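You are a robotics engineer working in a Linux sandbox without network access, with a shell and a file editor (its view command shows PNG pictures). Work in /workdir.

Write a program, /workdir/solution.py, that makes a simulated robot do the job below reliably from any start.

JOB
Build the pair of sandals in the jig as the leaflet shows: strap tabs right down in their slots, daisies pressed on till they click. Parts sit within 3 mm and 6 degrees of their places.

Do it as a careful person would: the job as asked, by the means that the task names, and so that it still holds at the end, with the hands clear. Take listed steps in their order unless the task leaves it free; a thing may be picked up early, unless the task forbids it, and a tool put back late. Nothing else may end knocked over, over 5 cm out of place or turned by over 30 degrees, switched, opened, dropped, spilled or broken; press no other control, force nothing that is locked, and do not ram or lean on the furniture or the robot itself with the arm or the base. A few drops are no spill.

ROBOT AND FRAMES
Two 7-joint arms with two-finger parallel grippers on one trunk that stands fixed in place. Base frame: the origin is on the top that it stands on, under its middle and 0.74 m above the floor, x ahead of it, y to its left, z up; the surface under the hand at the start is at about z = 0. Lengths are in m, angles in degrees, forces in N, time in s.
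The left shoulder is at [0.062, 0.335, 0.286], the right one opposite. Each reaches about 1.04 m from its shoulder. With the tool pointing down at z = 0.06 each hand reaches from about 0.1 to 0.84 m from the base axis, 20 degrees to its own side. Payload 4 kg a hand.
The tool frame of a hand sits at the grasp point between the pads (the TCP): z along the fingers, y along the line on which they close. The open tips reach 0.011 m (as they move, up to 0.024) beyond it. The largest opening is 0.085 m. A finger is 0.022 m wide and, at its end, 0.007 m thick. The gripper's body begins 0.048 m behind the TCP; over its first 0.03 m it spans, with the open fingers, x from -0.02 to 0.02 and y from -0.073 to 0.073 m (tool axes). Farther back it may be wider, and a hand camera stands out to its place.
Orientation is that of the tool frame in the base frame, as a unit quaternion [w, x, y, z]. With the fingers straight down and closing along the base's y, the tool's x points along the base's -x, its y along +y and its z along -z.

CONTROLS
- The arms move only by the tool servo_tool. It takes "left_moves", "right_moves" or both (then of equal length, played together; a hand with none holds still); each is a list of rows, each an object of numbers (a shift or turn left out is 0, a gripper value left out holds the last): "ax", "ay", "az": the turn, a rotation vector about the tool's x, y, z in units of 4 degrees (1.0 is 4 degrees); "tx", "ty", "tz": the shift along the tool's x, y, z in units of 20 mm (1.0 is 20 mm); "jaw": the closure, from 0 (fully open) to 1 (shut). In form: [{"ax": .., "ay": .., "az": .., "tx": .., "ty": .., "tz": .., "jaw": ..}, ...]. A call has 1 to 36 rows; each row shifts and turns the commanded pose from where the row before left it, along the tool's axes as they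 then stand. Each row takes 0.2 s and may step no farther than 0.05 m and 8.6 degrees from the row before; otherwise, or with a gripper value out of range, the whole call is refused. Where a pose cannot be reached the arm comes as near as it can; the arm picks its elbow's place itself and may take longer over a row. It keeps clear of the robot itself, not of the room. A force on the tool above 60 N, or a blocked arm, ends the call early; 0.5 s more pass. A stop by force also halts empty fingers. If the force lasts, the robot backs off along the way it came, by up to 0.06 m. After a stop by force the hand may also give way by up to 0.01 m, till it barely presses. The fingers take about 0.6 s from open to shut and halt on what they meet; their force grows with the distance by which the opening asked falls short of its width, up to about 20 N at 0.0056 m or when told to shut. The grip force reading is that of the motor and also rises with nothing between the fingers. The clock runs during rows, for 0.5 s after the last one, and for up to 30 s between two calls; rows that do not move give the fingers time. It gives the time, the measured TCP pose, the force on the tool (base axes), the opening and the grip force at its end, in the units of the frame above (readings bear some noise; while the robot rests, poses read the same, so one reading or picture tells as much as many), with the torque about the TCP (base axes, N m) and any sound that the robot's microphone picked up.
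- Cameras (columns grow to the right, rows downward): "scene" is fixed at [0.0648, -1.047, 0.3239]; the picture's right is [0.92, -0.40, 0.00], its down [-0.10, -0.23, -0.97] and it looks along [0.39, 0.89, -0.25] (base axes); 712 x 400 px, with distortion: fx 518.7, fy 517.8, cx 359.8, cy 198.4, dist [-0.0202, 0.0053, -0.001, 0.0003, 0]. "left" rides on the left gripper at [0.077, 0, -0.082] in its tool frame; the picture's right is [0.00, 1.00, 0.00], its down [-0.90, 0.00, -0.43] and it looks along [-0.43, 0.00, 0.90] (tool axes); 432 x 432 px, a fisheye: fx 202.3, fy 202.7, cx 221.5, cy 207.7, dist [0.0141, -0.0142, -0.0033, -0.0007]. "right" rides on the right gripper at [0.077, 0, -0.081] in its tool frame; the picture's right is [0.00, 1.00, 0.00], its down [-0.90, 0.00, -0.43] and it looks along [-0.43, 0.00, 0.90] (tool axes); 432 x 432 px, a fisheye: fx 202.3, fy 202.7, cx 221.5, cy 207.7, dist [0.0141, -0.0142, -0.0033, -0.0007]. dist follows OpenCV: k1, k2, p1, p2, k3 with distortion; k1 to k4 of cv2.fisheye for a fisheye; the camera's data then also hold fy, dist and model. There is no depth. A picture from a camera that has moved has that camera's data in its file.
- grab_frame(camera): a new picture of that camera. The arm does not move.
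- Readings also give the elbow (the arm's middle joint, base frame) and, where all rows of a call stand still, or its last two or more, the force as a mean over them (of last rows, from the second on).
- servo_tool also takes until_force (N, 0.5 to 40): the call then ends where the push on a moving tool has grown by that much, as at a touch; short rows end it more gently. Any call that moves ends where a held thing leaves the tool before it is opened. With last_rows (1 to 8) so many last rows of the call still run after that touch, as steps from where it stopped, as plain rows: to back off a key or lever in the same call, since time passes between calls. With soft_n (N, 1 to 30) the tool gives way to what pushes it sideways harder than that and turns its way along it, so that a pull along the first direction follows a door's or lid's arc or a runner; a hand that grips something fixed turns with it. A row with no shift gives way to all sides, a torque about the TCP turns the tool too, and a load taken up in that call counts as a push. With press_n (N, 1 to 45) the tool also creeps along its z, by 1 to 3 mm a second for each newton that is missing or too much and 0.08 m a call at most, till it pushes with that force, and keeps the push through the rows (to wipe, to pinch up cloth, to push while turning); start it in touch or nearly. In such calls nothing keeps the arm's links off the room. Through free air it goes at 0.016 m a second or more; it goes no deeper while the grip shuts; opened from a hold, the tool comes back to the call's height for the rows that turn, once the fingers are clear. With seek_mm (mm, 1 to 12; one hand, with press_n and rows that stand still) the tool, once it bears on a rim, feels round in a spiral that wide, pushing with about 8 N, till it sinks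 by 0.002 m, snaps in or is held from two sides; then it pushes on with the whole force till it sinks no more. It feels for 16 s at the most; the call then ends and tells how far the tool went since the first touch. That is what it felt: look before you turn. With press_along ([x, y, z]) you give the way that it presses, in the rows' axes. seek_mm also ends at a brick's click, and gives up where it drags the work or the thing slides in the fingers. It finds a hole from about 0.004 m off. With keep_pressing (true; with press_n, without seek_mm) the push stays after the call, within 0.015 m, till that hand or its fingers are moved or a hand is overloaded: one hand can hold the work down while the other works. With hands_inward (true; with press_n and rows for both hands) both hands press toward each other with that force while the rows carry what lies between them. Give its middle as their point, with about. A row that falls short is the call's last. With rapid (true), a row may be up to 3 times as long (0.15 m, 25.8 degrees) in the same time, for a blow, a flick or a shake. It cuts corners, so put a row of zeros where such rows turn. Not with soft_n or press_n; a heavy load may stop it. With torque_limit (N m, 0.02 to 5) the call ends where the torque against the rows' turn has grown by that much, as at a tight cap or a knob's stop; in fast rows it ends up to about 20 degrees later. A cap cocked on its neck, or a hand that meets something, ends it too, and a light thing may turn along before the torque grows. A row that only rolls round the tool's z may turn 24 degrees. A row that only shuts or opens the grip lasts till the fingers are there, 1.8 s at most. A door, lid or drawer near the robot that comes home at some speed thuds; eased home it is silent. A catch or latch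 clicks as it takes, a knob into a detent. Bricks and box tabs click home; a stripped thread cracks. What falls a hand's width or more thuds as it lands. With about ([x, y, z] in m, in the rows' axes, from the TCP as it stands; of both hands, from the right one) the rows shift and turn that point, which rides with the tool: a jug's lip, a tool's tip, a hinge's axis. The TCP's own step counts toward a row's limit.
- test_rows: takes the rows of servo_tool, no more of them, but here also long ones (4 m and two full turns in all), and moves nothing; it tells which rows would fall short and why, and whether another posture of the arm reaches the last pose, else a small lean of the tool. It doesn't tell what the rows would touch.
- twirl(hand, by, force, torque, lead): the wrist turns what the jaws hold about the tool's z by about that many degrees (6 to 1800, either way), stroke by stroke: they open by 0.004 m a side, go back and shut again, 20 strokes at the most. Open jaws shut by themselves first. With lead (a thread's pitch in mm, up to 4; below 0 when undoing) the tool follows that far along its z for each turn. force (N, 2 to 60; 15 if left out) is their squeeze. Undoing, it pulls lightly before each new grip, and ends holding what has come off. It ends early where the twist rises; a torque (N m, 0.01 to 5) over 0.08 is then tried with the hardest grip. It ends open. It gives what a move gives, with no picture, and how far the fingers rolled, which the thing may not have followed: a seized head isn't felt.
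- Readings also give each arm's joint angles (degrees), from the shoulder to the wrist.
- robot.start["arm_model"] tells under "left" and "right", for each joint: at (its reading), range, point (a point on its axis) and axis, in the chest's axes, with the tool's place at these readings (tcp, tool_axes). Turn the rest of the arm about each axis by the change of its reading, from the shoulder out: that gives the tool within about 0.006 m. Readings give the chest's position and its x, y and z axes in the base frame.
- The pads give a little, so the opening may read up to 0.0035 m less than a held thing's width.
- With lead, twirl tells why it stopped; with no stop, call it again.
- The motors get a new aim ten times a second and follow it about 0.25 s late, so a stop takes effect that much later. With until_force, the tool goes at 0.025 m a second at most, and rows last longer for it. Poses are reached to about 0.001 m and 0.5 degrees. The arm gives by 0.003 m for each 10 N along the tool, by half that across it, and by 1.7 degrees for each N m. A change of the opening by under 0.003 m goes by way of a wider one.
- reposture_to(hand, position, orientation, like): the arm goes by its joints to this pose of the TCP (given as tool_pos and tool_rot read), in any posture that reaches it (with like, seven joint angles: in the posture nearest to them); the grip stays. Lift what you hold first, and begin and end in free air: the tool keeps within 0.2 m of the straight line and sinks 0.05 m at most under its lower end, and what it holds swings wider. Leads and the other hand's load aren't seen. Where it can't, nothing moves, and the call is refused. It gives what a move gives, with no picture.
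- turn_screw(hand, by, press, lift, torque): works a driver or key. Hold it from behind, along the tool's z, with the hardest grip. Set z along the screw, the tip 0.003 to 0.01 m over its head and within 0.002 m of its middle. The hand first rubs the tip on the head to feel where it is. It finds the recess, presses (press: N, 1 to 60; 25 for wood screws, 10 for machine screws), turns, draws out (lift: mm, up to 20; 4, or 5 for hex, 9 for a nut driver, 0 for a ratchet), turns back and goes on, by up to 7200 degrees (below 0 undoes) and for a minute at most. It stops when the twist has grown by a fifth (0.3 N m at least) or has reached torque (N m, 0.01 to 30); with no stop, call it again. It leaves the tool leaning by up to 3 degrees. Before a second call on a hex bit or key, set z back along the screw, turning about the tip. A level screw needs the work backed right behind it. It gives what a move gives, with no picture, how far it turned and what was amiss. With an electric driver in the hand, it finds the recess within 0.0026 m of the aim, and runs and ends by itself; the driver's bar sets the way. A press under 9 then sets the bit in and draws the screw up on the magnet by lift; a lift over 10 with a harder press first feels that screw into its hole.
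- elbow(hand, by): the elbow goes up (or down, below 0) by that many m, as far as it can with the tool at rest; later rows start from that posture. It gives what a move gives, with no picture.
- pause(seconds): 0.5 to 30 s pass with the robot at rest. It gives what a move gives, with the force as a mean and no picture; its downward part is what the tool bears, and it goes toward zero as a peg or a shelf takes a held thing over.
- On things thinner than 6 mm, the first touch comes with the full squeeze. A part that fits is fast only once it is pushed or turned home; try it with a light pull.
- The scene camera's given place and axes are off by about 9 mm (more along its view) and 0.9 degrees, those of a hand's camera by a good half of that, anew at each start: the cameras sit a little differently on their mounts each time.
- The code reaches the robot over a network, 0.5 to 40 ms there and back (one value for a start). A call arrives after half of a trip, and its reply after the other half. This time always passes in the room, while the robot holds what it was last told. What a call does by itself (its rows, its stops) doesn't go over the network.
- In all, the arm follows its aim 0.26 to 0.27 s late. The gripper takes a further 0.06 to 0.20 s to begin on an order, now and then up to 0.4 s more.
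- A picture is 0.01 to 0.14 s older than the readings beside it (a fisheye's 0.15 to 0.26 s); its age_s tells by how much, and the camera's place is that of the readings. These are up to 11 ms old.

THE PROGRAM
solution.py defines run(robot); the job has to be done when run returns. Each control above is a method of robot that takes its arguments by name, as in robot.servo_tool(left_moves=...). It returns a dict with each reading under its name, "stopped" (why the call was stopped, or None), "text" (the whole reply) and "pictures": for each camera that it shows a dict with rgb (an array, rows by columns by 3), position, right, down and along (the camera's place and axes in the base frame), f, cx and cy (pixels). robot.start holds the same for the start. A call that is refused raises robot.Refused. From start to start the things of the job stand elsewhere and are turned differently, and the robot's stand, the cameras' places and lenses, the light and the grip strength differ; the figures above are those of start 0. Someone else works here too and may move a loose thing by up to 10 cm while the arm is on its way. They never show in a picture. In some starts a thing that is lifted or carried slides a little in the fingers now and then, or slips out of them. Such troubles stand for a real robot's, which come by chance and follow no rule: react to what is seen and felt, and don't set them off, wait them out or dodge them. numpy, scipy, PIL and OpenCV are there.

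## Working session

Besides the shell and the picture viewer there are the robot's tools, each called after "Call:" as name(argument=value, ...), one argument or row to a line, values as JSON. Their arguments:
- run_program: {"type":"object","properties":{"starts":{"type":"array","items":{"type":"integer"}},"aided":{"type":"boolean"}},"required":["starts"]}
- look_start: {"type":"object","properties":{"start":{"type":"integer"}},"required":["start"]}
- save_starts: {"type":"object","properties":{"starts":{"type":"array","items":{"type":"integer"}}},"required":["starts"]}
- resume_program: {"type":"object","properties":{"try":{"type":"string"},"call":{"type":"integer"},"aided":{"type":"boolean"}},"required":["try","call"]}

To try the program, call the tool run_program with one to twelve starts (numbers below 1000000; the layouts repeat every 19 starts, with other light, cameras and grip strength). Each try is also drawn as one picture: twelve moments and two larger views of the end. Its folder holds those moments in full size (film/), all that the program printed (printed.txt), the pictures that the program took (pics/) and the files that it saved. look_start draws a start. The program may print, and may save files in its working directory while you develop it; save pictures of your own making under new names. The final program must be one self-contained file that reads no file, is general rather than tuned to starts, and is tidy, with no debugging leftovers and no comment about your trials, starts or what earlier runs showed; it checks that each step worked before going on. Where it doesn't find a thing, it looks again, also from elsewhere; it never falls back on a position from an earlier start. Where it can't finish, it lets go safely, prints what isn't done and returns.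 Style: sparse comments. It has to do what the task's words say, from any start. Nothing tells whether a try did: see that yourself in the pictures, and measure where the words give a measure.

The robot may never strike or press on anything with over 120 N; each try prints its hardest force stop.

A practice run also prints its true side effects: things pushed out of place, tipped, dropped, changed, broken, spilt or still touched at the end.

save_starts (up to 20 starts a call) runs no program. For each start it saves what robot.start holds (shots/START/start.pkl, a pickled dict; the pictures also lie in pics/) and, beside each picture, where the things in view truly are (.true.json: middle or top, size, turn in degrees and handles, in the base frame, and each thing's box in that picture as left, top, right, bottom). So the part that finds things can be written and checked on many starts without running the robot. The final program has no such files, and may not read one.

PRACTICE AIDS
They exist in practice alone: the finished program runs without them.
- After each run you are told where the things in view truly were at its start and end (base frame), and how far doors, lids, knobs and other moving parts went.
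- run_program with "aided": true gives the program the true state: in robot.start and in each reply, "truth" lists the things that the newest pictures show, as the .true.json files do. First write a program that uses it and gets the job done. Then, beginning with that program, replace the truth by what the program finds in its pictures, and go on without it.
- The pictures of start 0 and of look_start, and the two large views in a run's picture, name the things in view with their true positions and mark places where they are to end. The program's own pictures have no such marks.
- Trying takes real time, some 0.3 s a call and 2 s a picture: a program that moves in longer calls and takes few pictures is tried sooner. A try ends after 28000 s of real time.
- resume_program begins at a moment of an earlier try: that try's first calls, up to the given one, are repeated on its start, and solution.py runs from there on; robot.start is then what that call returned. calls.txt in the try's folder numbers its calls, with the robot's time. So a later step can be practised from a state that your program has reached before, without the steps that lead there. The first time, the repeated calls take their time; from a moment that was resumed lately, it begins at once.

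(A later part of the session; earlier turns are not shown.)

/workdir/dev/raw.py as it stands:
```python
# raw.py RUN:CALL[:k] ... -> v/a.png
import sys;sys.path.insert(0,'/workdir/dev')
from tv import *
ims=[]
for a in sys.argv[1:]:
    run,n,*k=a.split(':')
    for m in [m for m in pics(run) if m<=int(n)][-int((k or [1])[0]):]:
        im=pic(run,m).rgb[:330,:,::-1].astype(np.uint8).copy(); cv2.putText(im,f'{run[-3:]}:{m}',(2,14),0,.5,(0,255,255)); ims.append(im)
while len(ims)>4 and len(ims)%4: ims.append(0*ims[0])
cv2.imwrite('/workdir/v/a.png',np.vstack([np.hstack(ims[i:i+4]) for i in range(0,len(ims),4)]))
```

Call:
run_program(
  starts=[100,101,102,107,108,109,112],
)

```text
start 100: the program ran to its end; ended at 745 s after 532 calls; force stops 0; side effects: none; picture: runs/023_start100/film.png
truly, at the start (base frame, m): sandal jig middle [0.336, -0.16, 0.019], turned -90.0 degrees; left rubber sole middle [0.243, 0.135, 0.023], turned 97.0 degrees; left cork platform middle [0.344, 0.024, 0.017], turned -90.0 degrees; left footbed middle [0.448, 0.297, 0.012], turned 105.0 degrees; toe strap middle [0.55, 0.148, 0.03], turned 48.0 degrees; instep strap middle [0.455, 0.101, 0.04], turned -30.0 degrees; right rubber sole middle [0.344, -0.344, 0.023], turned -90.0 degrees; right cork platform middle [0.28, -0.626, 0.015], turned 107.0 degrees; right footbed middle [0.344, -0.449, 0.014], turned -90.0 degrees; toe strap middle [0.501, -0.427, 0.035], turned -14.0 degrees; instep strap middle [0.42, -0.537, 0.04], turned -116.0 degrees; daisy middle [0.425, 0.179, 0.014], turned 138.0 degrees; daisy middle [0.51, -0.189, 0.014], turned -151.0 degrees; sandal leaflet middle [0.644, -0.16, 0.133], turned -90.0 degrees; sandal board middle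 [0.374, -0.16, 0.013], turned -90.0 degrees
truly, at the end (base frame, m): sandal jig middle [0.336, -0.16, 0.019], turned -90.0 degrees; left rubber sole middle [0.34, -0.105, 0.035], turned -90.0 degrees; left cork platform middle [0.339, -0.106, 0.037], turned -89.0 degrees; left footbed middle [0.339, -0.106, 0.05], turned -89.0 degrees; toe strap middle [0.379, -0.105, 0.066], turned 92.0 degrees; instep strap middle [0.327, -0.101, 0.071], turned 91.0 degrees; right rubber sole middle [0.34, -0.216, 0.035], turned -90.0 degrees; right cork platform middle [0.34, -0.216, 0.037], turned -90.0 degrees; right footbed middle [0.34, -0.216, 0.05], turned -90.0 degrees; toe strap middle [0.38, -0.217, 0.066], turned -90.0 degrees; instep strap middle [0.328, -0.221, 0.071], turned -90.0 degrees; daisy middle [0.379, -0.105, 0.092], turned 89.0 degrees; daisy middle [0.38, -0.217, 0.092], turned 90.0 degrees; sandal board middle [0.374, -0.16, 0.013], turned -90.0 degrees; sandal leaflet middle [0.644, -0.16, 0.133], turned -90.0 degrees
Both sandals are built.

start 101: the program ran to its end; ended at 851 s after 582 calls; force stops 0; side effects: none; picture: runs/023_start101/film.png
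truly, at the start (base frame, m): sandal jig middle [0.336, -0.21, 0.019], turned -90.0 degrees; left rubber sole middle [0.344, 0.079, 0.023], turned -90.0 degrees; left cork platform middle [0.31, -0.028, 0.017], turned 93.0 degrees; left footbed middle [0.344, 0.231, 0.014], turned -76.0 degrees; toe strap middle [0.509, 0.13, 0.037], turned -90.0 degrees; instep strap middle [0.509, 0.01, 0.042], turned -90.0 degrees; right rubber sole middle [0.344, -0.394, 0.023], turned -90.0 degrees; right cork platform middle [0.251, -0.697, 0.013], turned -119.0 degrees; right footbed middle [0.286, -0.517, 0.014], turned -110.0 degrees; toe strap middle [0.572, -0.47, 0.026], turned 45.0 degrees; instep strap middle [0.472, -0.59, 0.04], turned 71.0 degrees; daisy middle [0.697, 0.078, 0.005], turned 150.0 degrees; daisy middle [0.509, -0.25, 0.014], turned -11.0 degrees; sandal board middle [0.374, -0.21, 0.013], turned -90.0 degrees; sandal leaflet middle [0.649, -0.208, 0.133], turned -91.0 degrees
truly, at the end (base frame, m): sandal jig middle [0.336, -0.21, 0.019], turned -90.0 degrees; left rubber sole middle [0.339, -0.154, 0.035], turned -90.0 degrees; left cork platform middle [0.338, -0.154, 0.037], turned -90.0 degrees; left footbed middle [0.338, -0.154, 0.05], turned -90.0 degrees; toe strap middle [0.378, -0.153, 0.066], turned -90.0 degrees; instep strap middle [0.326, -0.149, 0.071], turned -90.0 degrees; right rubber sole middle [0.339, -0.266, 0.035], turned -90.0 degrees; right cork platform middle [0.338, -0.267, 0.037], turned -90.0 degrees; right footbed middle [0.338, -0.267, 0.05], turned -90.0 degrees; toe strap middle [0.378, -0.267, 0.066], turned 90.0 degrees; instep strap middle [0.326, -0.271, 0.071], turned 89.0 degrees; daisy middle [0.378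, -0.153, 0.092], turned 135.0 degrees; daisy middle [0.378, -0.267, 0.092], turned -46.0 degrees; sandal board middle [0.374, -0.21, 0.013], turned -90.0 degrees; sandal leaflet middle [0.649, -0.208, 0.133], turned -91.0 degrees
Both sandals are built.

start 102: the program ran to its end; ended at 758 s after 539 calls; force stops 0; side effects: none; picture: runs/023_start102/film.png
truly, at the start (base frame, m): sandal jig middle [0.336, -0.11, 0.019], turned -90.0 degrees; left rubber sole middle [0.344, 0.179, 0.023], turned -90.0 degrees; left cork platform middle [0.312, 0.059, 0.017], turned -91.0 degrees; left footbed middle [0.343, 0.342, 0.013], turned -67.0 degrees; toe strap middle [0.479, 0.285, 0.035], turned -95.0 degrees; instep strap middle [0.557, 0.147, 0.031], turned 107.0 degrees; right rubber sole middle [0.344, -0.294, 0.023], turned -90.0 degrees; right cork platform middle [0.267, -0.553, 0.017], turned 65.0 degrees; right footbed middle [0.246, -0.399, 0.014], turned -96.0 degrees; toe strap middle [0.557, -0.374, 0.026], turned -96.0 degrees; instep strap middle [0.47, -0.51, 0.04], turned 101.0 degrees; daisy middle [0.484, 0.003, 0.014], turned -155.0 degrees; daisy middle [0.434, -0.409, 0.014], turned -18.0 degrees; sandal leaflet middle [0.644, -0.11, 0.133], turned -90.0 degrees; sandal board middle [0.374, -0.11, 0.013], turned -90.0 degrees
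truly, at the end (base frame, m): sandal jig middle [0.336, -0.11, 0.019], turned -90.0 degrees; left rubber sole middle [0.339, -0.054, 0.035], turned -90.0 degrees; left cork platform middle [0.339, -0.054, 0.037], turned -90.0 degrees; left footbed middle [0.339, -0.054, 0.05], turned -90.0 degrees; toe strap middle [0.378, -0.054, 0.066], turned -90.0 degrees; instep strap middle [0.327, -0.049, 0.071], turned 90.0 degrees; right rubber sole middle [0.34, -0.166, 0.035], turned -90.0 degrees; right cork platform middle [0.34, -0.166, 0.037], turned -90.0 degrees; right footbed middle [0.34, -0.166, 0.05], turned -90.0 degrees; toe strap middle [0.381, -0.166, 0.066], turned -90.0 degrees; instep strap middle [0.329, -0.17, 0.071], turned 90.0 degrees; daisy middle [0.378, -0.054, 0.092], turned 134.0 degrees; daisy middle [0.381, -0.166, 0.092], turned 0.0 degrees
Both sandals are built.

start 107: the program ran to its end; ended at 798 s after 525 calls; force stops 0; side effects: none; picture: runs/023_start107/film.png
truly, at the start (base frame, m): sandal jig middle [0.241, -0.097, 0.019], turned 88.0 degrees; left rubber sole middle [0.294, 0.179, 0.023], turned -90.0 degrees; left cork platform middle [0.294, 0.074, 0.017], turned -90.0 degrees; left footbed middle [0.267, 0.377, 0.011], turned 147.0 degrees; toe strap middle [0.551, 0.246, 0.014], turned 140.0 degrees; instep strap middle [0.459, 0.11, 0.042], turned -90.0 degrees; right rubber sole middle [0.294, -0.294, 0.023], turned -90.0 degrees; right cork platform middle [0.405, -0.537, 0.017], turned 100.0 degrees; right footbed middle [0.294, -0.399, 0.014], turned -90.0 degrees; toe strap middle [0.459, -0.33, 0.037], turned -90.0 degrees; instep strap middle [0.549, -0.452, 0.031], turned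 48.0 degrees; daisy middle [0.553, 0.141, 0.005], turned 27.0 degrees; daisy middle [0.423, 0.013, 0.014], turned 96.0 degrees; sandal leaflet middle [0.594, -0.11, 0.133], turned -90.0 degrees; sandal board middle [0.324, -0.11, 0.013], turned -90.0 degrees
truly, at the end (base frame, m): sandal jig middle [0.241, -0.097, 0.019], turned 88.0 degrees; left rubber sole middle [0.236, -0.152, 0.035], turned 88.0 degrees; left cork platform middle [0.237, -0.151, 0.037], turned 88.0 degrees; left footbed middle [0.237, -0.151, 0.05], turned 88.0 degrees; toe strap middle [0.2, -0.039, 0.066], turned 88.0 degrees; instep strap middle [0.459, 0.11, 0.042], turned -90.0 degrees; right rubber sole middle [0.241, -0.042, 0.035], turned 87.0 degrees; right cork platform middle [0.24, -0.042, 0.037], turned 87.0 degrees; right footbed middle [0.24, -0.041, 0.05], turned 87.0 degrees; toe strap middle [0.197, -0.15, 0.066], turned 88.0 degrees; instep strap middle [0.308, -0.244, 0.019], turned 76.0 degrees; daisy middle [0.553, 0.141, 0.005], turned 27.0 degrees; daisy middle [0.423, 0.013, 0.014], turned 96.0 degrees
Stopped: the hands cannot get at the instep strap. Not done: left instep strap, right instep strap, left daisy, right daisy.

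start 108: the program ran to its end; ended at 772 s after 541 calls; force stops 0; side effects: none; picture: runs/023_start108/film.png
truly, at the start (base frame, m): sandal jig middle [0.294, -0.149, 0.019], turned -1.0 degrees; left rubber sole middle [0.344, 0.129, 0.023], turned -90.0 degrees; left cork platform middle [0.344, 0.024, 0.017], turned -90.0 degrees; left footbed middle [0.347, 0.315, 0.012], turned 7.0 degrees; toe strap middle [0.518, 0.152, 0.03], turned 12.0 degrees; instep strap middle [0.509, 0.06, 0.042], turned -90.0 degrees; right rubber sole middle [0.344, -0.344, 0.023], turned -90.0 degrees; right cork platform middle [0.255, -0.567, 0.017], turned 81.0 degrees; right footbed middle [0.344, -0.449, 0.014], turned -90.0 degrees; toe strap middle [0.509, -0.38, 0.037], turned -90.0 degrees; instep strap middle [0.475, -0.57, 0.04], turned 87.0 degrees; daisy middle [0.623, 0.147, 0.005], turned -63.0 degrees; daisy middle [0.576, -0.47, 0.005], turned 18.0 degrees; sandal board middle [0.374, -0.16, 0.013], turned -90.0 degrees; sandal leaflet middle [0.648, -0.186, 0.133], turned -91.0 degrees
truly, at the end (base frame, m): sandal jig middle [0.294, -0.149, 0.019], turned -1.0 degrees; left rubber sole middle [0.239, -0.145, 0.035], turned -1.0 degrees; left cork platform middle [0.239, -0.145, 0.037], turned -1.0 degrees; left footbed middle [0.239, -0.145, 0.05], turned -1.0 degrees; toe strap middle [0.24, -0.105, 0.066], turned -1.0 degrees; instep strap middle [0.233, -0.156, 0.071], turned 179.0 degrees; right rubber sole middle [0.35, -0.147, 0.035], turned -2.0 degrees; right cork platform middle [0.35, -0.146, 0.037], turned -2.0 degrees; right footbed middle [0.35, -0.146, 0.05], turned -2.0 degrees; toe strap middle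 [0.352, -0.106, 0.066], turned -3.0 degrees; instep strap middle [0.354, -0.159, 0.071], turned 178.0 degrees; daisy middle [0.24, -0.105, 0.092], turned -137.0 degrees; daisy middle [0.352, -0.106, 0.092], turned 93.0 degrees; sandal leaflet middle [0.648, -0.186, 0.133], turned -91.0 degrees; sandal board middle [0.374, -0.16, 0.013], turned -90.0 degrees
Both sandals are built.

start 109: the program ran to its end; ended at 713 s after 505 calls; force stops 0; side effects: none; picture: runs/023_start109/film.png
truly, at the start (base frame, m): sandal jig middle [0.336, -0.16, 0.019], turned -90.0 degrees; left rubber sole middle [0.344, 0.129, 0.023], turned -90.0 degrees; left cork platform middle [0.344, 0.024, 0.017], turned -90.0 degrees; left footbed middle [0.39, 0.325, 0.011], turned 140.0 degrees; toe strap middle [0.573, 0.129, 0.026], turned -140.0 degrees; instep strap middle [0.473, 0.046, 0.04], turned 67.0 degrees; right rubber sole middle [0.344, -0.344, 0.023], turned -90.0 degrees; right cork platform middle [0.289, -0.629, 0.016], turned -2.0 degrees; right footbed middle [0.344, -0.449, 0.014], turned -90.0 degrees; toe strap middle [0.509, -0.38, 0.037], turned -90.0 degrees; instep strap middle [0.602, -0.477, 0.031], turned -170.0 degrees; daisy middle [0.671, 0.178, 0.005], turned 114.0 degrees; daisy middle [0.598, -0.415, 0.005], turned -41.0 degrees; sandal leaflet middle [0.644, -0.16, 0.133], turned -90.0 degrees; sandal board middle [0.374, -0.16, 0.013], turned -90.0 degrees
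truly, at the end (base frame, m): sandal jig middle [0.336, -0.16, 0.019], turned -90.0 degrees; left rubber sole middle [0.339, -0.105, 0.035], turned -90.0 degrees; left cork platform middle [0.339, -0.105, 0.037], turned -90.0 degrees; left footbed middle [0.339, -0.104, 0.05], turned -90.0 degrees; toe strap middle [0.379, -0.103, 0.066], turned -90.0 degrees; instep strap middle [0.327, -0.099, 0.071], turned 91.0 degrees; right rubber sole middle [0.339, -0.216, 0.035], turned -90.0 degrees; right cork platform middle [0.34, -0.216, 0.037], turned -90.0 degrees; right footbed middle [0.34, -0.216, 0.05], turned -90.0 degrees; toe strap middle [0.379, -0.216, 0.066], turned -90.0 degrees; instep strap middle [0.328, -0.22, 0.071], turned -90.0 degrees; daisy middle [0.379, -0.103, 0.092], turned -180.0 degrees; daisy middle [0.379, -0.216, 0.092], turned 89.0 degrees; sandal board middle [0.374, -0.16, 0.013], turned -90.0 degrees; sandal leaflet middle [0.644, -0.16, 0.133], turned -90.0 degrees
Both sandals are built.

start 112: the program ran to its end; ended at 711 s after 504 calls; force stops 0; side effects: none; picture: runs/023_start112/film.png
truly, at the start (base frame, m): sandal jig middle [0.286, -0.11, 0.019], turned -90.0 degrees; left rubber sole middle [0.294, 0.179, 0.023], turned -90.0 degrees; left cork platform middle [0.223, 0.066, 0.017], turned 95.0 degrees; left footbed middle [0.271, 0.311, 0.014], turned 77.0 degrees; toe strap middle [0.465, 0.343, 0.03], turned 31.0 degrees; instep strap middle [0.524, 0.192, 0.031], turned 29.0 degrees; right rubber sole middle [0.294, -0.294, 0.023], turned -90.0 degrees; right cork platform middle [0.301, -0.588, 0.014], turned 61.0 degrees; right footbed middle [0.308, -0.402, 0.014], turned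 -86.0 degrees; toe strap middle [0.459, -0.33, 0.037], turned -90.0 degrees; instep strap middle [0.549, -0.412, 0.031], turned -43.0 degrees; daisy middle [0.457, -0.148, 0.014], turned 4.0 degrees; sandal leaflet middle [0.601, -0.066, 0.133], turned -89.0 degrees; sandal board middle [0.324, -0.11, 0.013], turned -90.0 degrees
truly, at the end (base frame, m): sandal jig middle [0.286, -0.11, 0.019], turned -90.0 degrees; left rubber sole middle [0.29, -0.054, 0.035], turned -89.0 degrees; left cork platform middle [0.29, -0.054, 0.037], turned -89.0 degrees; left footbed middle [0.29, -0.054, 0.05], turned -89.0 degrees; toe strap middle [0.33, -0.052, 0.066], turned 91.0 degrees; instep strap middle [0.278, -0.049, 0.071], turned -89.0 degrees; right rubber sole middle [0.29, -0.166, 0.035], turned -90.0 degrees; right cork platform middle [0.29, -0.166, 0.037], turned -90.0 degrees; right footbed middle [0.29, -0.166, 0.05], turned -90.0 degrees; toe strap middle [0.33, -0.167, 0.066], turned -90.0 degrees; instep strap middle [0.278, -0.171, 0.071], turned -90.0 degrees; daisy middle [0.33, -0.052, 0.092], turned 46.0 degrees; daisy middle [0.33, -0.167, 0.092], turned -46.0 degrees
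Both sandals are built.
```

```bash
cd /workdir; grep -E "SETBACK|RETRY|SQUARE|UNSEATED|JIG MOVED" runs/023_*/log.txt; grep -n "=====" runs/023_start107/log.txt
```

```text
runs/023_start100/log.txt: 457   638 SQUARE (np.float64(0.0013426460541419163), np.float64(6.448461070629234))
runs/023_start101/log.txt: 214   380 SETBACK the cork slipped out of the fingers
runs/023_start101/log.txt: 268   444 SETBACK the footbed slipped out of the fingers
runs/023_start102/log.txt: 211   315 SETBACK the footbed slipped out of the fingers
runs/023_start107/log.txt: 211   327 SETBACK the footbed slipped out of the fingers
runs/023_start107/log.txt: 429   664 SETBACK the instep strap slipped out of the fingers
runs/023_start107/log.txt: 442   684 SETBACK the hands cannot get at the instep strap
runs/023_start107/log.txt: 449   692 SETBACK the hands cannot get at the instep strap
runs/023_start107/log.txt: 460   707 SETBACK the hands cannot get at the instep strap
runs/023_start107/log.txt: 471   722 SETBACK the hands cannot get at the instep strap
runs/023_start107/log.txt: 482   737 SETBACK the hands cannot get at the instep strap
runs/023_start107/log.txt: 493   752 SETBACK the hands cannot get at the instep strap
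runs/023_start107/log.txt: 504   769 SETBACK the hands cannot get at the instep strap
runs/023_start107/log.txt: 511   777 SETBACK the hands cannot get at the instep strap
runs/023_start107/log.txt: 518   786 SETBACK the hands cannot get at the instep strap
runs/023_start108/log.txt:  96   176 SETBACK the sole is no longer where it was
runs/023_start108/log.txt: 502   715 SQUARE (np.float64(0.0009597771813071544), np.float64(4.31569689799088))
34:  46    84 ===== sole 1
67:  83   161 ===== sole -1
99: 119   208 ===== cork 1
132: 156   259 ===== cork -1
164: 192   304 ===== footbed 1
216: 252   395 ===== footbed -1
248: 288   443 ===== toe strap 1
283: 326   506 ===== toe strap -1
357: 410   633 ===== instep strap 1
```

View /workdir/runs/023_start107/film.png

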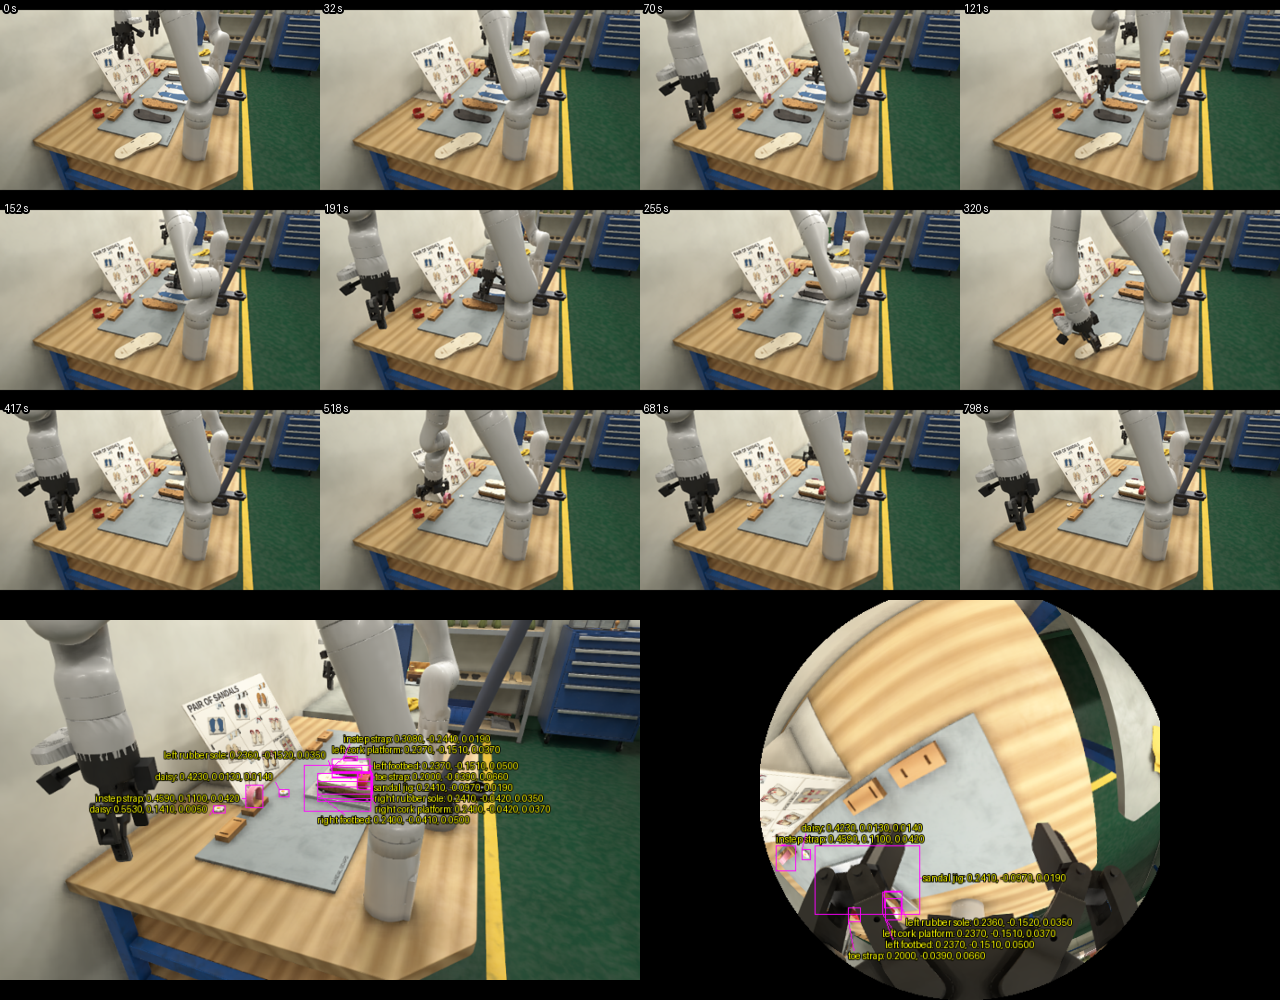

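```bash
cd /workdir && sed -n 283,420p runs/023_start107/log.txt | cut -c1-200; python3 dev/raw.py 023_start107:442
```

```text
 326   506 ===== toe strap -1
 328   513    . right 27  err 2.3 0.3 [ 431.9 -521.2  199.5] F [ 0.6 -0.1 -1.1] J [-10  22  24 102 -10  59  11] w 85.1 
 330   515    . left 10  err 2.8 0.2 [563.4 255.  123.7] F [0.2 0.1 0.3] J [  7  38  -2  89   1  54 -30] w 85.2 
 333   518    . left 12  err 3.2 0.2 [477.5 206.6 101.6] F [ 0.4 -0.6 -0.1] J [-15  29 -29 128  18   4  13] w 85.2 
 334   518 locate toe strap [535.5 226.8 13.9] yaw 50.5 lean 90.3 d [ 0.2 -1.5 -2.   0.8 -3.1 -0.3] q 0.74
 334   518 plan l90/1(0.4) l90/0(0.3) l90/30(0.4) l0/60(1.7) l0/0(0.0) l0/0(0.1) 260
 335   523    . left 2  err 0.1 0.1 [477.  206.4 101.8] F [0.7 0.6 0.1] J [-15  29 -29 128  18   4  13] w 81.0 
 337   526    . left 16  err 1.6 0.3 [549.2 242.4  93.3] F [-0.3  0.1 -0.9] J [ 19  40  14  93 -12  49 -50] w 81.0 
 338   526 hover toe strap [535.7 226.6 13.9] yaw 50.5 lean 90.3 d [ 0.1 -0.2  0.  -0.2 -0.3  0.3] q 0.74
 339   530    . left 4 {'until_force': 5} err 1.3 0.2 [548.  242.6  31.5] F [0.2 0.8 0. ] J [ 18  45  13  96 -14  41 -48] w 81.0 
 340   531    . left 3 {'until_force': 5} err 0.5 0.2 [549.5 242.6  21.6] F [ 0.7  0.2 -0.5] J [ 18  46  12  96 -14  40 -48] w 81.0 
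 341   533    . left 2  err 0.2 0.3 [549.7 242.5  21.7] F [ 0.8  0.8 -0.1] J [ 18  46  12  96 -15  40 -48] w 64.1 
 341   533 width 0.0641 0.0632633431797068 off 0.1 0.3
 342   534    . left 5  err 0.7 0.0 [550.3 242.6  46.4] F [-0.5  0.1 -0.7] J [ 18  44  13  95 -14  43 -49] w 64.1 
 343   534 grip [ 0.5  0.1  0.1 -0.5  0.6  0. ] q 0.68
 345   539    . left 19  err 1.4 0.3 [320.6 111.6  49.4] F [0.5 0.3 1. ] J [ 35  31  -7 125  11  24 -11] w 64.1 
 346   539 grip [ 0.3  0.   0.4  0.1  1.9 -0.2] q 0.74
 347   540    . left 4  err 1.2 0.2 [319.1 112.3  36. ] F [ 0.9  0.5 -0.2] J [ 35  34  -7 124  11  25 -11] w 64.1 
 348   542    . left 7 {'until_force': 2.5} err 3.8 0.2 [320.  112.5  31.2] F [ 0.5 -0.5  0.9] J [ 35  35  -7 124  11  24 -11] w 64.1 stopped in row 5: touch
 349   543    . left 2  err 0.1 0.6 [320.  112.5  31.1] F [ 0.  -0.7  0.2] J [ 35  35  -7 124  11  24 -11] w 73.9 
 350   545    . left 6  err 2.2 0.4 [323.9 110.  101.7] F [ 0.5 -0.2  0.5] J [ 32  25 -11 120   8  38  -8] w 73.9 
 352   546    . left 3  err 0.8 0.2 [334.5 100.  132. ] F [-0.4  0.3 -0.4] J [ 31  22 -11 118   7  41  -7] w 85.4 
 355   549    . left 11  err 1.6 0.1 [244.3 116.5 117.8] F [-0.2  1.2 -1.1] J [ 26  18 -29 131  16  34  34] w 85.4 
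 356   549 locate toe strap [303.8 125.7 23.9] yaw -40.3 lean 91.0 d [-0.5 -0.   0.1  0.4  1.  -0. ] q 0.79
 356   549 plan l91/31(0.4) l0/60(1.7) l0/0(0.0) l0/0(0.1) 64
 357   552    . left 2  err 0.1 0.2 [244.  116.6 117.7] F [ 0.1 -0.4  0.9] J [ 26  18 -29 131  16  34  34] w 81.5 
 359   555    . left 12  err 1.0 0.3 [349.9  87.   91.9] F [ 0.2 -0.2  0.4] J [35 48 -8 86  5 78 -5] w 81.5 
 360   555 hover toe strap [304.5 125.2 23.8] yaw -40.5 lean 90.6 d [ 0.7 -0.6 -0.1 -0.3 -0.3 -0.2] q 0.81
 361   559    . left 4 {'until_force': 5} err 1.6 0.4 [328.7 106.7  40.6] F [ 0.8 -0.2  0.2] J [34 50 -8 94  6 67 -4] w 81.5 
 362   560    . left 3 {'until_force': 5} err 1.7 0.3 [322.6 107.6  32.5] F [-0.4 -0.9 -0.3] J [35 50 -8 95  6 66 -5] w 81.5 
 363   562    . left 2  err 0.1 0.0 [322.7 107.6  32.6] F [0.8 0.  0.7] J [35 50 -8 95  6 66 -5] w 64.4 
 363   562 width 0.0644 0.0632633431797068 off -0.1 -0.2
 364   563    . left 5  err 1.1 0.0 [322.5 107.7  58.7] F [ 0.   1.1 -0.4] J [35 48 -8 95  5 69 -5] w 64.4 
 365   563 grip [-0.1  0.4  0.7  0.3  0.8 -0.5] q 0.84
 367   568    . left 22  err 0.7 0.2 [362.6 178.   55.5] F [-0.3  0.5  0. ] J [-64  82 -59 136  47   7  64] w 64.4 
 368   568 grip [ 0.3  0.1 -0.1 -0.   0.4 -0.2] q 0.80
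 369   570    . left 4  err 1.1 0.3 [362.9 178.7  39.6] F [ 0.7 -0.4 -0.8] J [-64  83 -57 135  48   6  65] w 64.4 
 370   571    . left 7 {'until_force': 2.5} err 3.7 0.3 [362.8 178.8  35.1] F [ 0.5 -0.7  1.2] J [-64  83 -56 134  48   6  66] w 64.4 stopped in row 5: touch
 371   572    . left 2  err 0.4 0.3 [362.9 178.4  35.1] F [-0.6 -0.2 -0.5] J [-64  84 -56 134  48   7  66] w 75.3 
 372   574    . left 6  err 0.9 0.0 [352.4 237.3  71.8] F [ 0.1 -0.1 -0.3] J [-78  85 -68 132  42  26  70] w 75.3 
 373   581    . left 6 {'until_force': 10} err 1.9 0.0 [350.8 237.3 218.9] F [ 0.5  0.8 -0.7] J [-83  72 -94 131  24  38  63] w 75.3 
 374   582    . left 3  err 0.0 0.0 [350.8 237.3 218.9] F [-0.2  0.4 -0.3] J [-83  72 -94 131  24  38  63] w 75.3 
 375   588    . left UNWIND  err 0.8 0.3 [420.4 237.4 220.6] F [-0.4 -0.3 -0.1] J [ 14  14  -1 107   0  58   0] w 75.3 
 376   590    . left 2  err 0.3 0.2 [420.5 237.4 220.3] F [ 0.4 -0.5 -0.7] J [ 14  14  -1 107   0  58   0] w 75.3 
 378   593    . left 13  err 0.7 0.1 [364.  173.  106.8] F [ 0.5 -0.5  0. ] J [ 13  24 -18 122  12  36  48] w 85.4 
 381   597    . left 20  err 1.8 0.3 [359.1 167.8 107.5] F [-0.4  0.8  0.8] J [ 39  23  15 123 -10  36 -50] w 85.4 
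 382   597 locate toe strap [364.7 170.1 9.5] yaw 100.1 lean 0.5 d [  0.8   0.3  -0.3  -0.3  -0.1 179. ] q 0.81
 382   597 plan l0/0(0.0) l0/0(0.1) 2
 383   600    . left 2  err 0.2 0.1 [359.3 168.2 107.4] F [-0.1 -0.1  0.1] J [ 39  23  15 123 -10  36 -50] w 81.1 
 385   604    . left 19  err 1.2 0.2 [364.9 170.5 112.9] F [ 0.1  0.4 -0.3] J [ 17  23 -14 122  10  36  42] w 81.1 
 386   604 hover toe strap [364.6 169.8 9.5] yaw 100.0 lean 0.5 d [-0.1 -0.3  0.  -0.1 -0.  -0.1] q 0.73
 387   608    . left 4 {'until_force': 5} err 1.1 0.4 [364.  168.7  52.9] F [-0.4 -0.3 -0.5] J [ 20  31 -10 125  14  24  38] w 81.1 
 388   609    . left 3 {'until_force': 5} err 0.8 0.4 [363.9 170.4  43.3] F [ 0.1 -0.2  0.2] J [ 20  32 -10 126  14  23  38] w 81.1 
 389   611    . left 2  err 0.3 0.0 [363.8 170.4  43. ] F [-0.5  0.6  0.2] J [ 20  32 -10 126  14  23  38] w 63.7 
 389   611 width 0.0637 0.0632633431797068 off -0.7 -0.3
 390   612    . left 5  err 0.7 0.0 [364.  169.7  68.1] F [-0.7  0.5  0. ] J [ 18  29 -12 124  13  28  40] w 63.7 
 391   612 grip [ 0.6  0.1 -1.1  0.8  0.  -0.5] q 0.83
 393   616    . left 16  err 0.2 0.3 [198.6 -38.4 108.7] F [-1.1  0.8  0.2] J [ 72  27   5 114  -4  38 -63] w 63.7 
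 394   616 grip [ 0.3 -0.  -0.   0.2  0.4  0.1] q 0.81
 394   616 base footbed [240.8 -41.0 45.2] yaw 178.1 lean 0.0 d [ 1.   0.1 -0.  -0.   0.   0.7] q 0.81
 396   618    . left 3  err 1.4 0.3 [200.1 -38.2  97.7] F [-0.1 -0.3 -0.2] J [ 72  28   4 115  -5  36 -62] w 63.7 
 397   619    . left 5 {'press_n': 3} err 6.2 0.0 [200.2 -38.5  91.5] F [0.2 0.1 0.2] J [ 72  29   4 115  -5  36 -62] w 63.7 
 398   619 grip [-0.2 -0.   0.1  0.3 -0.1  0.1] q 0.75
 399   620    . left 1  err 0.4 0.5 [200.1 -38.5  89.7] F [-0.2  1.  -0.6] J [ 71  29   4 115  -5  35 -61] w 63.7 
 400   623    . left 12 {'press_n': 5} err 16.0 0.3 [200.2 -38.5  73.7] F [0.2 0.7 5.1] J [ 71  31   4 116  -6  33 -61] w 63.7 
 400   623    at [0.3 0.3 0.7 0.3 0.2 0.3] [0.2 0.7 5.1]
 401   624    . left 6 {'press_n': 13} err 0.4 0.1 [200.2 -38.8  73.5] F [-1.5  2.7 14.6] J [ 71  31   4 116  -5  33 -62] w 63.7 
 401   624    at [ 0.4 -0.   0.5  0.3  0.1  0.3] [-1.5  2.7 14.6]
 402   626    . left 4  err 5.6 0.5 [200.3 -38.7  73.9] F [-0.1 -0.2  1.7] J [ 71  31   4 116  -6  32 -61] w 63.7 
 403   627    . left 2  err 0.7 0.0 [200.2 -38.4  73.3] F [-0.3 -0.2 -0.8] J [ 71  31   4 116  -6  32 -61] w 73.8 
 404   629    . left 6  err 1.7 0.0 [199.4 -36.2 144. ] F [ 0.4 -0.2  0.5] J [ 72  23   4 112  -4  44 -63] w 73.8 
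 406   630    . left 4  err 1.1 0.4 [198.5 -39.6 138.5] F [-0.2 -0.6  0.3] J [ 71  24   3 111  -2  45 -58] w 84.9 
 409   633    . left 11  err 0.9 0.5 [139.6 -54.4 127.6] F [-0.4 -0.2 -0.6] J [ 68  26 -13 111   9  44 -18] w 84.9 
 410   633 seated rise 0.2 toe strap [200.8 -39.0 40.4] yaw 178.0 lean 0.0 d [-0.1  0.5  0.2  0.   0.  -0.1] q 0.83
 410   633 ===== instep strap 1
 412   640    . left 28  err 3.6 0.4 [428.3 522.1 197.6] F [-0.7 -0.2  0.5] J [ -8  22  27 102 -12  58  13] w 84.9 
 414   642    . right 7  err 0.9 0.2 [ 546.6 -450.9  102.9] F [ 0.  -0.4 -0.1] J [ -4  39  16  92 -13  51  11] w 85.1 
 417   646    . right 20  err 1.0 0.3 [ 550.9 -449.4  103.1] F [-0.5 -0.7  0.1] J [ 14  46  48  92 -38  59 -89] w 85.1 
 418   646 locate instep strap [549.0 -450.8 0.9] yaw 138.2 lean 0.8 d [-1.2  1.5  0.4  1.7  1.8  0.8] q 0.76
 418   646 plan r1/16(0.4) r0/15(0.4) 2
 419   649    . right 2  err 0.2 0.2 [ 551.6 -449.3  103.2] F [ 0.4 -0.3  0.7] J [ 14  46  48  92 -38  59 -89] w 70.1 
 421   653    . right 16  err 0.5 0.3 [ 564.8 -466.2  115.9] F [-1.2 -0.8  0.7] J [ -8  50  22  69 -22  80 -10] w 70.1 
 422   653 hover instep strap [548.9 -450.7 0.8] yaw 138.4 lean 0.9 d [-0.1  0.2 -0.1 -0.   0.4  0.1] q 0.73
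 423   657    . right 4 {'until_force': 5} err 1.9 0.1 [ 552.3 -453.4   59.1] F [0.  0.2 0.2] J [ -8  53  20  75 -23  71  -8] w 70.1 
 424   658    . right 3 {'until_force': 5} err 0.5 0.1 [ 551.7 -453.3   49.1] F [ 0.1 -1.1 -1.4] J [ -8  54  20  76 -23  70  -8] w 70.1 
 425   659    . right 2  err 0.9 0.2 [ 551.1 -453.5   49.8] F [ 0.7  0.  -0.5] J [ -8  54  20  76 -23  69  -8] w 52.6 
 425   659 width 0.0526 0.05221342614461812 off 0.4 -0.3
 426   661    . right 5  err 2.2 0.0 [ 552.8 -453.6   73.4] F [ 0.6  0.4 -0.3] J [ -8  52  20  75 -22  72  -9] w 52.6 
 427   661 grip [ 0.2 -0.1  0.3 -0.4 -0.4  0. ] q 0.79
 429   664    . right 15  err 4.0 0.2 [ 251.6 -160.3  126.5] F [-1.1  0.6  0.1] J [ 36  19   6 126 -13  48 -22] w 0.1 stopped in row 15: the held thing left the tool
 429   664 SETBACK the instep strap slipped out of the fingers
 430   666    . right 6  err 1.8 0.0 [ 269.5 -161.7  192.5] F [-0.2  0.1 -0.2] J [ 36  13   7 118 -10  62 -24] w 0.1 
 432   668    . right 5  err 1.7 0.2 [ 244.  -160.4  113.8] F [ 0.6 -1.  -0.1] J [ 44  13   3 137  -2  30 -28] w 85.2 
 435   673    . right 21  err 2.0 0.2 [ 253.3 -162.6  113. ] F [-0.3 -0.8  0.4] J [ 18  16 -27 136  14  31  76] w 85.2 
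 436   673 locate instep strap [196.9 -150.3 30.3] yaw -13.4 lean 19.1 d [-51.9   9.7  20.3  27.7  -4.3 165.2] q 0.17
 436   673 sightings [('[338.4 -252.8 12.8] yaw 169.6 lean 87.1', '0.66'), ('[199.4 -50.3 58.3] yaw -1.6 lean 15.4', '0.27')]
 438   681    . right 6  err 1.6 0.2 [ 305.2 -232.   123.9] F [-0.6  0.4  0.4] J [  4  14 -20 134   9  34  78] w 85.2 
 441   684    . right 11  err 2.5 0.2 [ 370.9 -290.2  106.8] F [0.4 0.2 0.7] J [  7  20   0 127   0  33  42] w 85.2 
 442   684 locate instep strap [337.4 -251.1 13.2] yaw 163.4 lean 87.3 d [-0.9  1.7  0.4  7.2 -2.1  0.9] q 0.56
 442   684 SETBACK the hands cannot get at the instep strap
 443   687    . right 6  err 1.4 0.1 [ 372.  -290.5  177.3] F [ 0.8 -0.4 -0.9] J [  6  11  -1 121   0  48  42] w 85.2 
 445   689    . right 5  err 1.5 0.1 [ 315.1 -233.5  123.4] F [-0.5  0.5  0.1] J [ 17  14  -4 132   2  34  27] w 85.2 
 448   692    . right 11  err 2.3 0.3 [ 300.3 -323.   107.3] F [-0.6 -0.1 -0.3] J [ 12  13  12 140  -6  28  -5] w 85.2 
 449   692 locate instep strap [337.7 -250.3 19.5] yaw -13.5 lean 90.2 d [  0.2   0.8   6.3 171.4 -41.6  -3.9] q 0.72
 449   692 SETBACK the hands cannot get at the instep strap
 450   696    . right 6  err 1.9 0.1 [ 301.2 -321.3  178.2] F [-0.5  0.7  0.2] J [ 14   2  13 132  -1  46 -12] w 85.2 
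 451   699    . right 4 {'until_force': 10} err 0.8 0.0 [ 300.8 -321.   220.7] F [-0.1  0.5  0.2] J [ 14  -3  12 127   1  56 -13] w 85.2 
 452   700    . right 3  err 0.1 0.0 [ 300.8 -321.   220.6] F [ 0.2  0.3 -0.7] J [ 14  -3  12 127   1  56 -13] w 85.2 
 453   701    . right UNWIND  err 0.5 0.3 [ 419.9 -321.   219.6] F [-0.6 -1.2 -0.6] J [  1  13   0 109   0  58   1] w 85.2 
 454   702    . right 2  err 0.5 0.2 [ 419.5 -321.2  219.9] F [ 0.2 -0.2 -0.5] J [  1  13   0 109   0  58   1] w 85.2 
 456   704    . right 6  err 2.2 0.3 [ 320.6 -243.6  127.2] F [-0.2  1.4 -0.1] J [ 16  13  -2 132   1  34 -30] w 85.2 
 459   707    . right 11  err 2.3 0.3 [ 255.  -188.5  113.2] F [-0.3  0.2  0.1] J [ 20  13 -19 138   9  30   4] w 85.2 
 460   707 locate instep strap [337.5 -250.7 16.9] yaw -10.5 lean 89.6 d [-0.2 -0.4 -2.6 -3.3  1.4 -0.5] q 0.60
 460   707 SETBACK the hands cannot get at the instep strap
 461   711    . right 6  err 1.5 0.1 [ 254.  -189.1  183.3] F [-0.8  0.7 -0.5] J [ 16   2 -21 131   1  47  12] w 85.2 
 462   714    . right 3 {'until_force': 10} err 0.8 0.0 [ 254.2 -189.3  220.7] F [ 0.5  0.5 -0.7] J [ 15  -2 -20 126  -1  56  15] w 85.2 
 463   715    . right 3  err 0.1 0.0 [ 254.2 -189.2  220.6] F [-0.6 -0.4  0.2] J [ 15  -2 -20 126  -1  56  15] w 85.2 
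 464   716    . right UNWIND  err 0.9 0.2 [ 419.6 -189.4  219.2] F [ 0.4  1.  -0.1] J [ 21  16   0 105   0  59   0] w 85.2 
 465   717    . right 2  err 1.2 0.2 [ 419.7 -189.5  220.4] F [ 0.  -0.5  0.3] J [ 21  16   0 105   0  59   0] w 85.2 
 467   719    . right 6  err 2.5 0.2 [ 316.2 -230.7  124.4] F [ 0.4 -0.4  0.3] J [ 16  14  -6 132   3  34  25] w 85.2 
 470   722    . right 11  err 1.4 0.6 [ 300.4 -322.7  111.4] F [0.5 0.5 0.1] J [  9  12  10 140  -5  28  -6] w 85.2 
 471   722 locate instep strap [337.3 -250.3 19.2] yaw -13.1 lean 90.2 d [-0.2  0.4  2.3  3.  -1.4  0.6] q 0.79
 471   722 SETBACK the hands cannot get at the instep strap
 472   726    . right 6  err 0.8 0.3 [ 300.1 -323.1  180.7] F [0.2 0.  0.2] J [ 11   1  10 132  -1  46 -11] w 85.2 
 473   729    . right 3 {'until_force': 10} err 1.1 0.0 [ 300.1 -323.8  220.8] F [-0.2  0.5  0.4] J [ 11  -3  10 127   0  56 -12] w 85.2 
 474   730    . right 3  err 0.1 0.0 [ 300.1 -323.8  220.7] F [ 0.8 -0.4 -0.2] J [ 11  -3  10 127   0  56 -12] w 85.2 
 475   731    . right UNWIND  err 0.7 0.2 [ 419.7 -323.3  219.6] F [-0.1 -0.2 -0.8] J [  2  13   2 109   0  58   0] w 85.2 
 476   732    . right 2  err 0.2 0.1 [ 419.5 -323.3  219.6] F [-0.6 -1.2 -0.1] J [  2  13   2 109   0  58   0] w 85.2 
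 478   734    . right 6  err 1.3 0.3 [ 320.9 -244.5  127.1] F [-0.4  0.4  0.2] J [ 17  13  -1 132   1  35 -29] w 85.2 
 481   737    . right 11  err 1.5 0.1 [ 252.6 -188.7  113.8] F [ 0.3 -0.9  0.6] J [ 21  13 -18 139   8  29   4] w 85.2 
 482   737 locate instep strap [337.7 -250.8 16.6] yaw 167.3 lean 87.8 d [  0.4  -0.5  -2.6 170.8 -43.9  -3.1] q 0.58
 482   737 SETBACK the hands cannot get at the instep strap
 483   741    . right 6  err 1.0 0.1 [ 251.9 -187.8  184.5] F [-0.8 -1.2  0.4] J [ 17   2 -19 131   1  47  12] w 85.2 
 484   744    . right 3 {'until_force': 10} err 3.0 0.0 [ 250.5 -188.9  217.6] F [0.3 0.4 1.6] J [ 16  -3 -19 127  -1  55  15] w 85.2 
 485   745    . right 3  err 0.1 0.0 [ 250.4 -188.9  217.5] F [-0.3  0.6  0.4] J [ 16  -3 -19 127  -1  55  15] w 85.2 
 486   746    . right UNWIND  err 1.4 0.2 [ 419.8 -189.5  218.7] F [-0.3 -0.3  0.1] J [ 21  16  -1 105   0  59   0] w 85.2 
 487   747    . right 2  err 1.4 0.0 [ 419.4 -188.4  219.5] F [ 0.  -0.2  0.3] J [ 21  16  -1 105   0  59   0] w 85.2 
 489   749    . right 7  err 1.1 0.4 [ 317.7 -232.8  126.5] F [ 0.5  0.7 -0.3] J [ 14  14  -6 132   2  35  27] w 85.2 
```

```bash
cd /workdir && cat dev/tv.py dev/mc2.py dev/ed.py build.sh dev/resume.py
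```

```text
import sys,pickle,time,glob;sys.path.insert(0,'/workdir/dev')
from lib import *
import lib
from vis import load,grid
np.set_printoptions(precision=2,suppress=True,linewidth=170)
def mounts(start): return {h:Mount(start['pictures'][h],np.array(start[h+'_tool_pos'])) for h in SIDES}
def show(T): return '[%.1f %.1f %.1f] yaw %.1f lean %.1f'%(*T[:3,3]*1000,heading(T),lean(T))
def overlay(shot,shape,pose,k=3,size=None,others=(),reach=2):
    im=cv2.resize(shot.rgb[...,::-1].astype(np.uint8),None,fx=k,fy=k,interpolation=cv2.INTER_CUBIC)
    for e in shape.edges:
        P,px,n=visible_edges(shot,shape,e,pose,others)
        if not len(P): continue
        off,ok=find_edges(shot,e,px,n,reach)
        for p,o,g in zip(px,off,ok):
            cv2.circle(im,tuple(int(round(v*8)) for v in (p+0.5)*k-0.5),6,(0,255,0) if g and abs(o)<0.7 else (0,255,255) if g else (255,0,0),-1,cv2.LINE_AA,3)
    if size:
        c=shot.project(transform(pose,shape.middle))*k; im=cv2.getRectSubPix(im,size,tuple(float(round(v)) for v in c))
    return im
def closeups():
    S={}
    for run,st,n,x0 in (('004_start0',0,8,[0.289,-0.11]),('005_start4',4,4,[0.339,-0.01])):
        M=mounts(load(f'/workdir/shots/{st}/start.pkl'))
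        for f in glob.glob(f'/workdir/runs/{run}/*.pkl'):
            p=load(f); S[st,f.split('/')[-1][:-4]]=Shot(p,M[p['hand']],p['width'])
        for h in SIDES:
            T,q=calibrate(M[h],[S[st,f'jig_{h}{i}'] for i in range(n)],shift(*x0,0.0092))
            print(h,show(T),'%.2f'%q,difference(M[h].error,np.eye(4))*1000,M[h].stated[:3,3]*1000)
    return S
def truth(st):
    import json
    out={}
    for f in sorted(glob.glob(f'/workdir/shots/{st%19}/pics/*.true.json')):
        T=json.load(open(f)); T=T['things'] if isinstance(T,dict) else T
        for t in T: out[t['name'],tuple(t['centre'])]=t
    return list(out.values())
def survey(st):
    d=f'/workdir/runs/007_start{st}/'; s0=load(d+'start.pkl'); M=mounts(s0); S={}
    for f in glob.glob(d+'*[0-9].pkl'):
        p=load(f); S[f.split('/')[-1][:-4]]=Shot(p,M[p['hand']],p['width'])
    for h in SIDES: S['start_'+h]=Shot(s0['pictures'][h],M[h],0.085)
    return M,S
def versus(thing,T):
    key={'cork':'cork','sole':'sole'}.get(thing.kind,thing.kind); side={1:'left',-1:'right',0:''}[thing.side]
    c=[t for t in T if key in t['name'] and side in t['name']]
    t=min(c,key=lambda t:np.linalg.norm(t['centre']-thing.middle)); d=(thing.middle-t['centre'])*1e3
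    return '%s%+d q%.2f d=%.0f,%.0f,%.0f lean %.0f/%d'%(thing.kind[:4],thing.side,thing.quality,*d,lean(thing.pose),t['tilt'])
def state(run,n=9999):
    fs=[f for f in glob.glob(f'/workdir/runs/{run}*/s[0-9]*.pkl')]; fs.sort(key=lambda f:int(f.split('/')[-1][1:-4]))
    return load(([f for f in fs if int(f.split('/')[-1][1:-4])<=n] or fs[:1])[-1])
_M={}
def mount(run,h):
    if (run,h) not in _M:
        S=state(run,0); m=_M[run,h]=Mount.__new__(Mount); m.arm_error=np.eye(4); m.grey=None; vars(m).update(S['arms'][SIDES[h]]['mount'])
        if m.grey is None:
            ring=transform(S['jig'][1],at_height(along_outline(1.2*shape_of('jig').prisms[0].outline,.005)[0],0))
            m.grey=grey_of([s.colours(ring) for s in [s for s in (pic(run,n) for n in pics(run) if 9<n<45) if s.name==h][:4]])
    return _M[run,h]
def pic(run,n):
    p=load(glob.glob(f'/workdir/runs/{run}*/p{n:03d}.pkl')[0]); s=Shot(p,mount(run,p['hand']),p['width']); s.held=p['held']; s.name=p['hand']; return s
def pics(run): return sorted(int(f.split('/')[-1][1:-4]) for f in glob.glob(f'/workdir/runs/{run}*/p[0-9]*.pkl'))
def job(run,n):
    j=load_state(None,state(run,n))
    for a in j.arms.values(): a.mount=mount(run,a.name)
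    return j
lib.log=lambda *a:print(*a); lib.draw=lambda *a:None
import sys;sys.path.insert(0,'/workdir/dev')
from tv import *
rng=np.random.default_rng(int(sys.argv[1])); lib.log=lambda *a:None; n=0; T=[0,0,0,0]; t0=time.time()
def tier(arm,goal):
    for i,tr in enumerate([(arm.routes, 0.012), (arm.routes, 0.005), (arm.detours, 0.005)]):
        if next(arm.clear_ways(goal,arm.opening,*tr),None) is not None: return i
    return 3
for run in sys.argv[2:]:
    for f in sorted(glob.glob(f'/workdir/runs/{run}/s[0-9]*.pkl')):
        for rep in range(3):
            j=job(run,int(f[-7:-4])); sc=j.scene; kind,side=j.missing()[0]; part=j.pick_part(kind,side); p0=part.pose
            if not part.quality: continue
            for _ in range(60 if rep else 0):
                a=rng.uniform(0,6.3); c=part.shape.middle
                R=turn('z',rng.uniform(0,360))@(turn('y',rng.choice([0,90,-90,180])) if kind in STRAPS else np.eye(4))
                part.pose=shift(*rng.uniform(.03,.1)*np.array([np.cos(a),np.sin(a)]))@shift(*transform(p0,c))@R@shift(*-c)
                P=transform(part.pose,part.shape.skin); on=(sc.board.outside(sc.board.local(P*[1,1,0]+[0,0,.004]))<0).any()
                part.pose=shift(z=.0092*on-P[:,2].min())@part.pose
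                if sc.room(Body(part.shape,shift(z=.002)@part.pose),.002,part)>.001 and P[:,0].min()>.11: break
            else: part.pose=p0
            n+=1
            try: arm,grasp,target=plan_move(sc,list(j.arms.values()),part,j.goals(kind,side),[])
            except Setback: print('NOPLAN',run,f[-7:-4],kind,side,show(part.pose),flush=True); continue
            arm.partner.pose=arm.partner.rest; arm.opening=grasp.opening
            p=np.array([.42,np.clip(part.pose[1,3],arm.shoulder[1]-.3,arm.shoulder[1]+.3),.22]); arm.pose=pointing_down(*p,arm.bearing(p))
            t=time.time(); a=tier(arm,part.pose@grasp.tool@shift(z=-STAND_OFF))
            arm.pose=shift(z=.025)@part.pose@grasp.tool; arm.held=part; arm.grip=grasp.tool; arm.opening=grasp.width
            b=tier(arm,shift(z=.03)@target@grasp.tool); T[a]+=1; T[b]+=1
            if max(a,b)>1: print(a,b,run,f[-7:-4],kind,side,show(part.pose),arm.name,'tilt %.0f'%(180-lean(arm.pose)),show(target),'%.0fs'%(time.time()-t),flush=True)
print(n,T,time.time()-t0)
import glob
def sub(n,a,b):
    f=glob.glob(f'/workdir/src/{n}*.py')[0]; s=open(f).read(); assert s.count(a)==1,(s.count(a),a); open(f,'w').write(s.replace(a,b))
def between(n,a,b,new):
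    f=glob.glob(f'/workdir/src/{n}*.py')[0]; s=open(f).read(); i=s.index(a); j=s.index(b,i+1) if b else len(s); open(f,'w').write(s[:i]+new+s[j:])
#!/bin/bash
cd /workdir; cat src/*.py > dev/lib.py
if [ "$1" = final ]; then cat src/[1-8]*.py | grep -v '#dbg$' > solution.py; else cat src/*.py "$@" > solution.py; fi
python3 -m py_compile solution.py
# python3 dev/resume.py RUN CALL [extra.py] : build solution.py that goes on from a saved state
import sys,glob,pickle,subprocess,numpy as np
S=pickle.load(open(glob.glob(f'/workdir/runs/{sys.argv[1]}*/s{int(sys.argv[2]):03d}.pkl')[0],'rb'))
np.set_printoptions(precision=12,threshold=10000)
code='\nfrom numpy import array, float32\nSTATE = %r\nJob0 = Job\ndef _init(self, robot): vars(self).update(vars(load_state(robot, STATE)))\nJob.__init__ = _init\nJob.prepare = lambda self: None\n'%S
if len(sys.argv)>3: code+=open(sys.argv[3]).read()
open('/tmp/resume.py','w').write(code); subprocess.run(['/workdir/build.sh','/tmp/resume.py'])
```

```bash
cd /workdir && cat dev/raw.py; python3 dev/raw.py 023_start107:439 023_start107:442 023_start107:449 023_start107:460
```

```text
# raw.py RUN:CALL[:k] ... -> v/a.png
import sys;sys.path.insert(0,'/workdir/dev')
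from tv import *
ims=[]
for a in sys.argv[1:]:
    run,n,*k=a.split(':')
    for m in [m for m in pics(run) if m<=int(n)][-int((k or [1])[0]):]:
        im=pic(run,m).rgb[:330,:,::-1].astype(np.uint8).copy(); cv2.putText(im,f'{run[-3:]}:{m}',(2,14),0,.5,(0,255,255)); ims.append(im)
while len(ims)>4 and len(ims)%4: ims.append(0*ims[0])
cv2.imwrite('/workdir/v/a.png',np.vstack([np.hstack(ims[i:i+4]) for i in range(0,len(ims),4)]))
```

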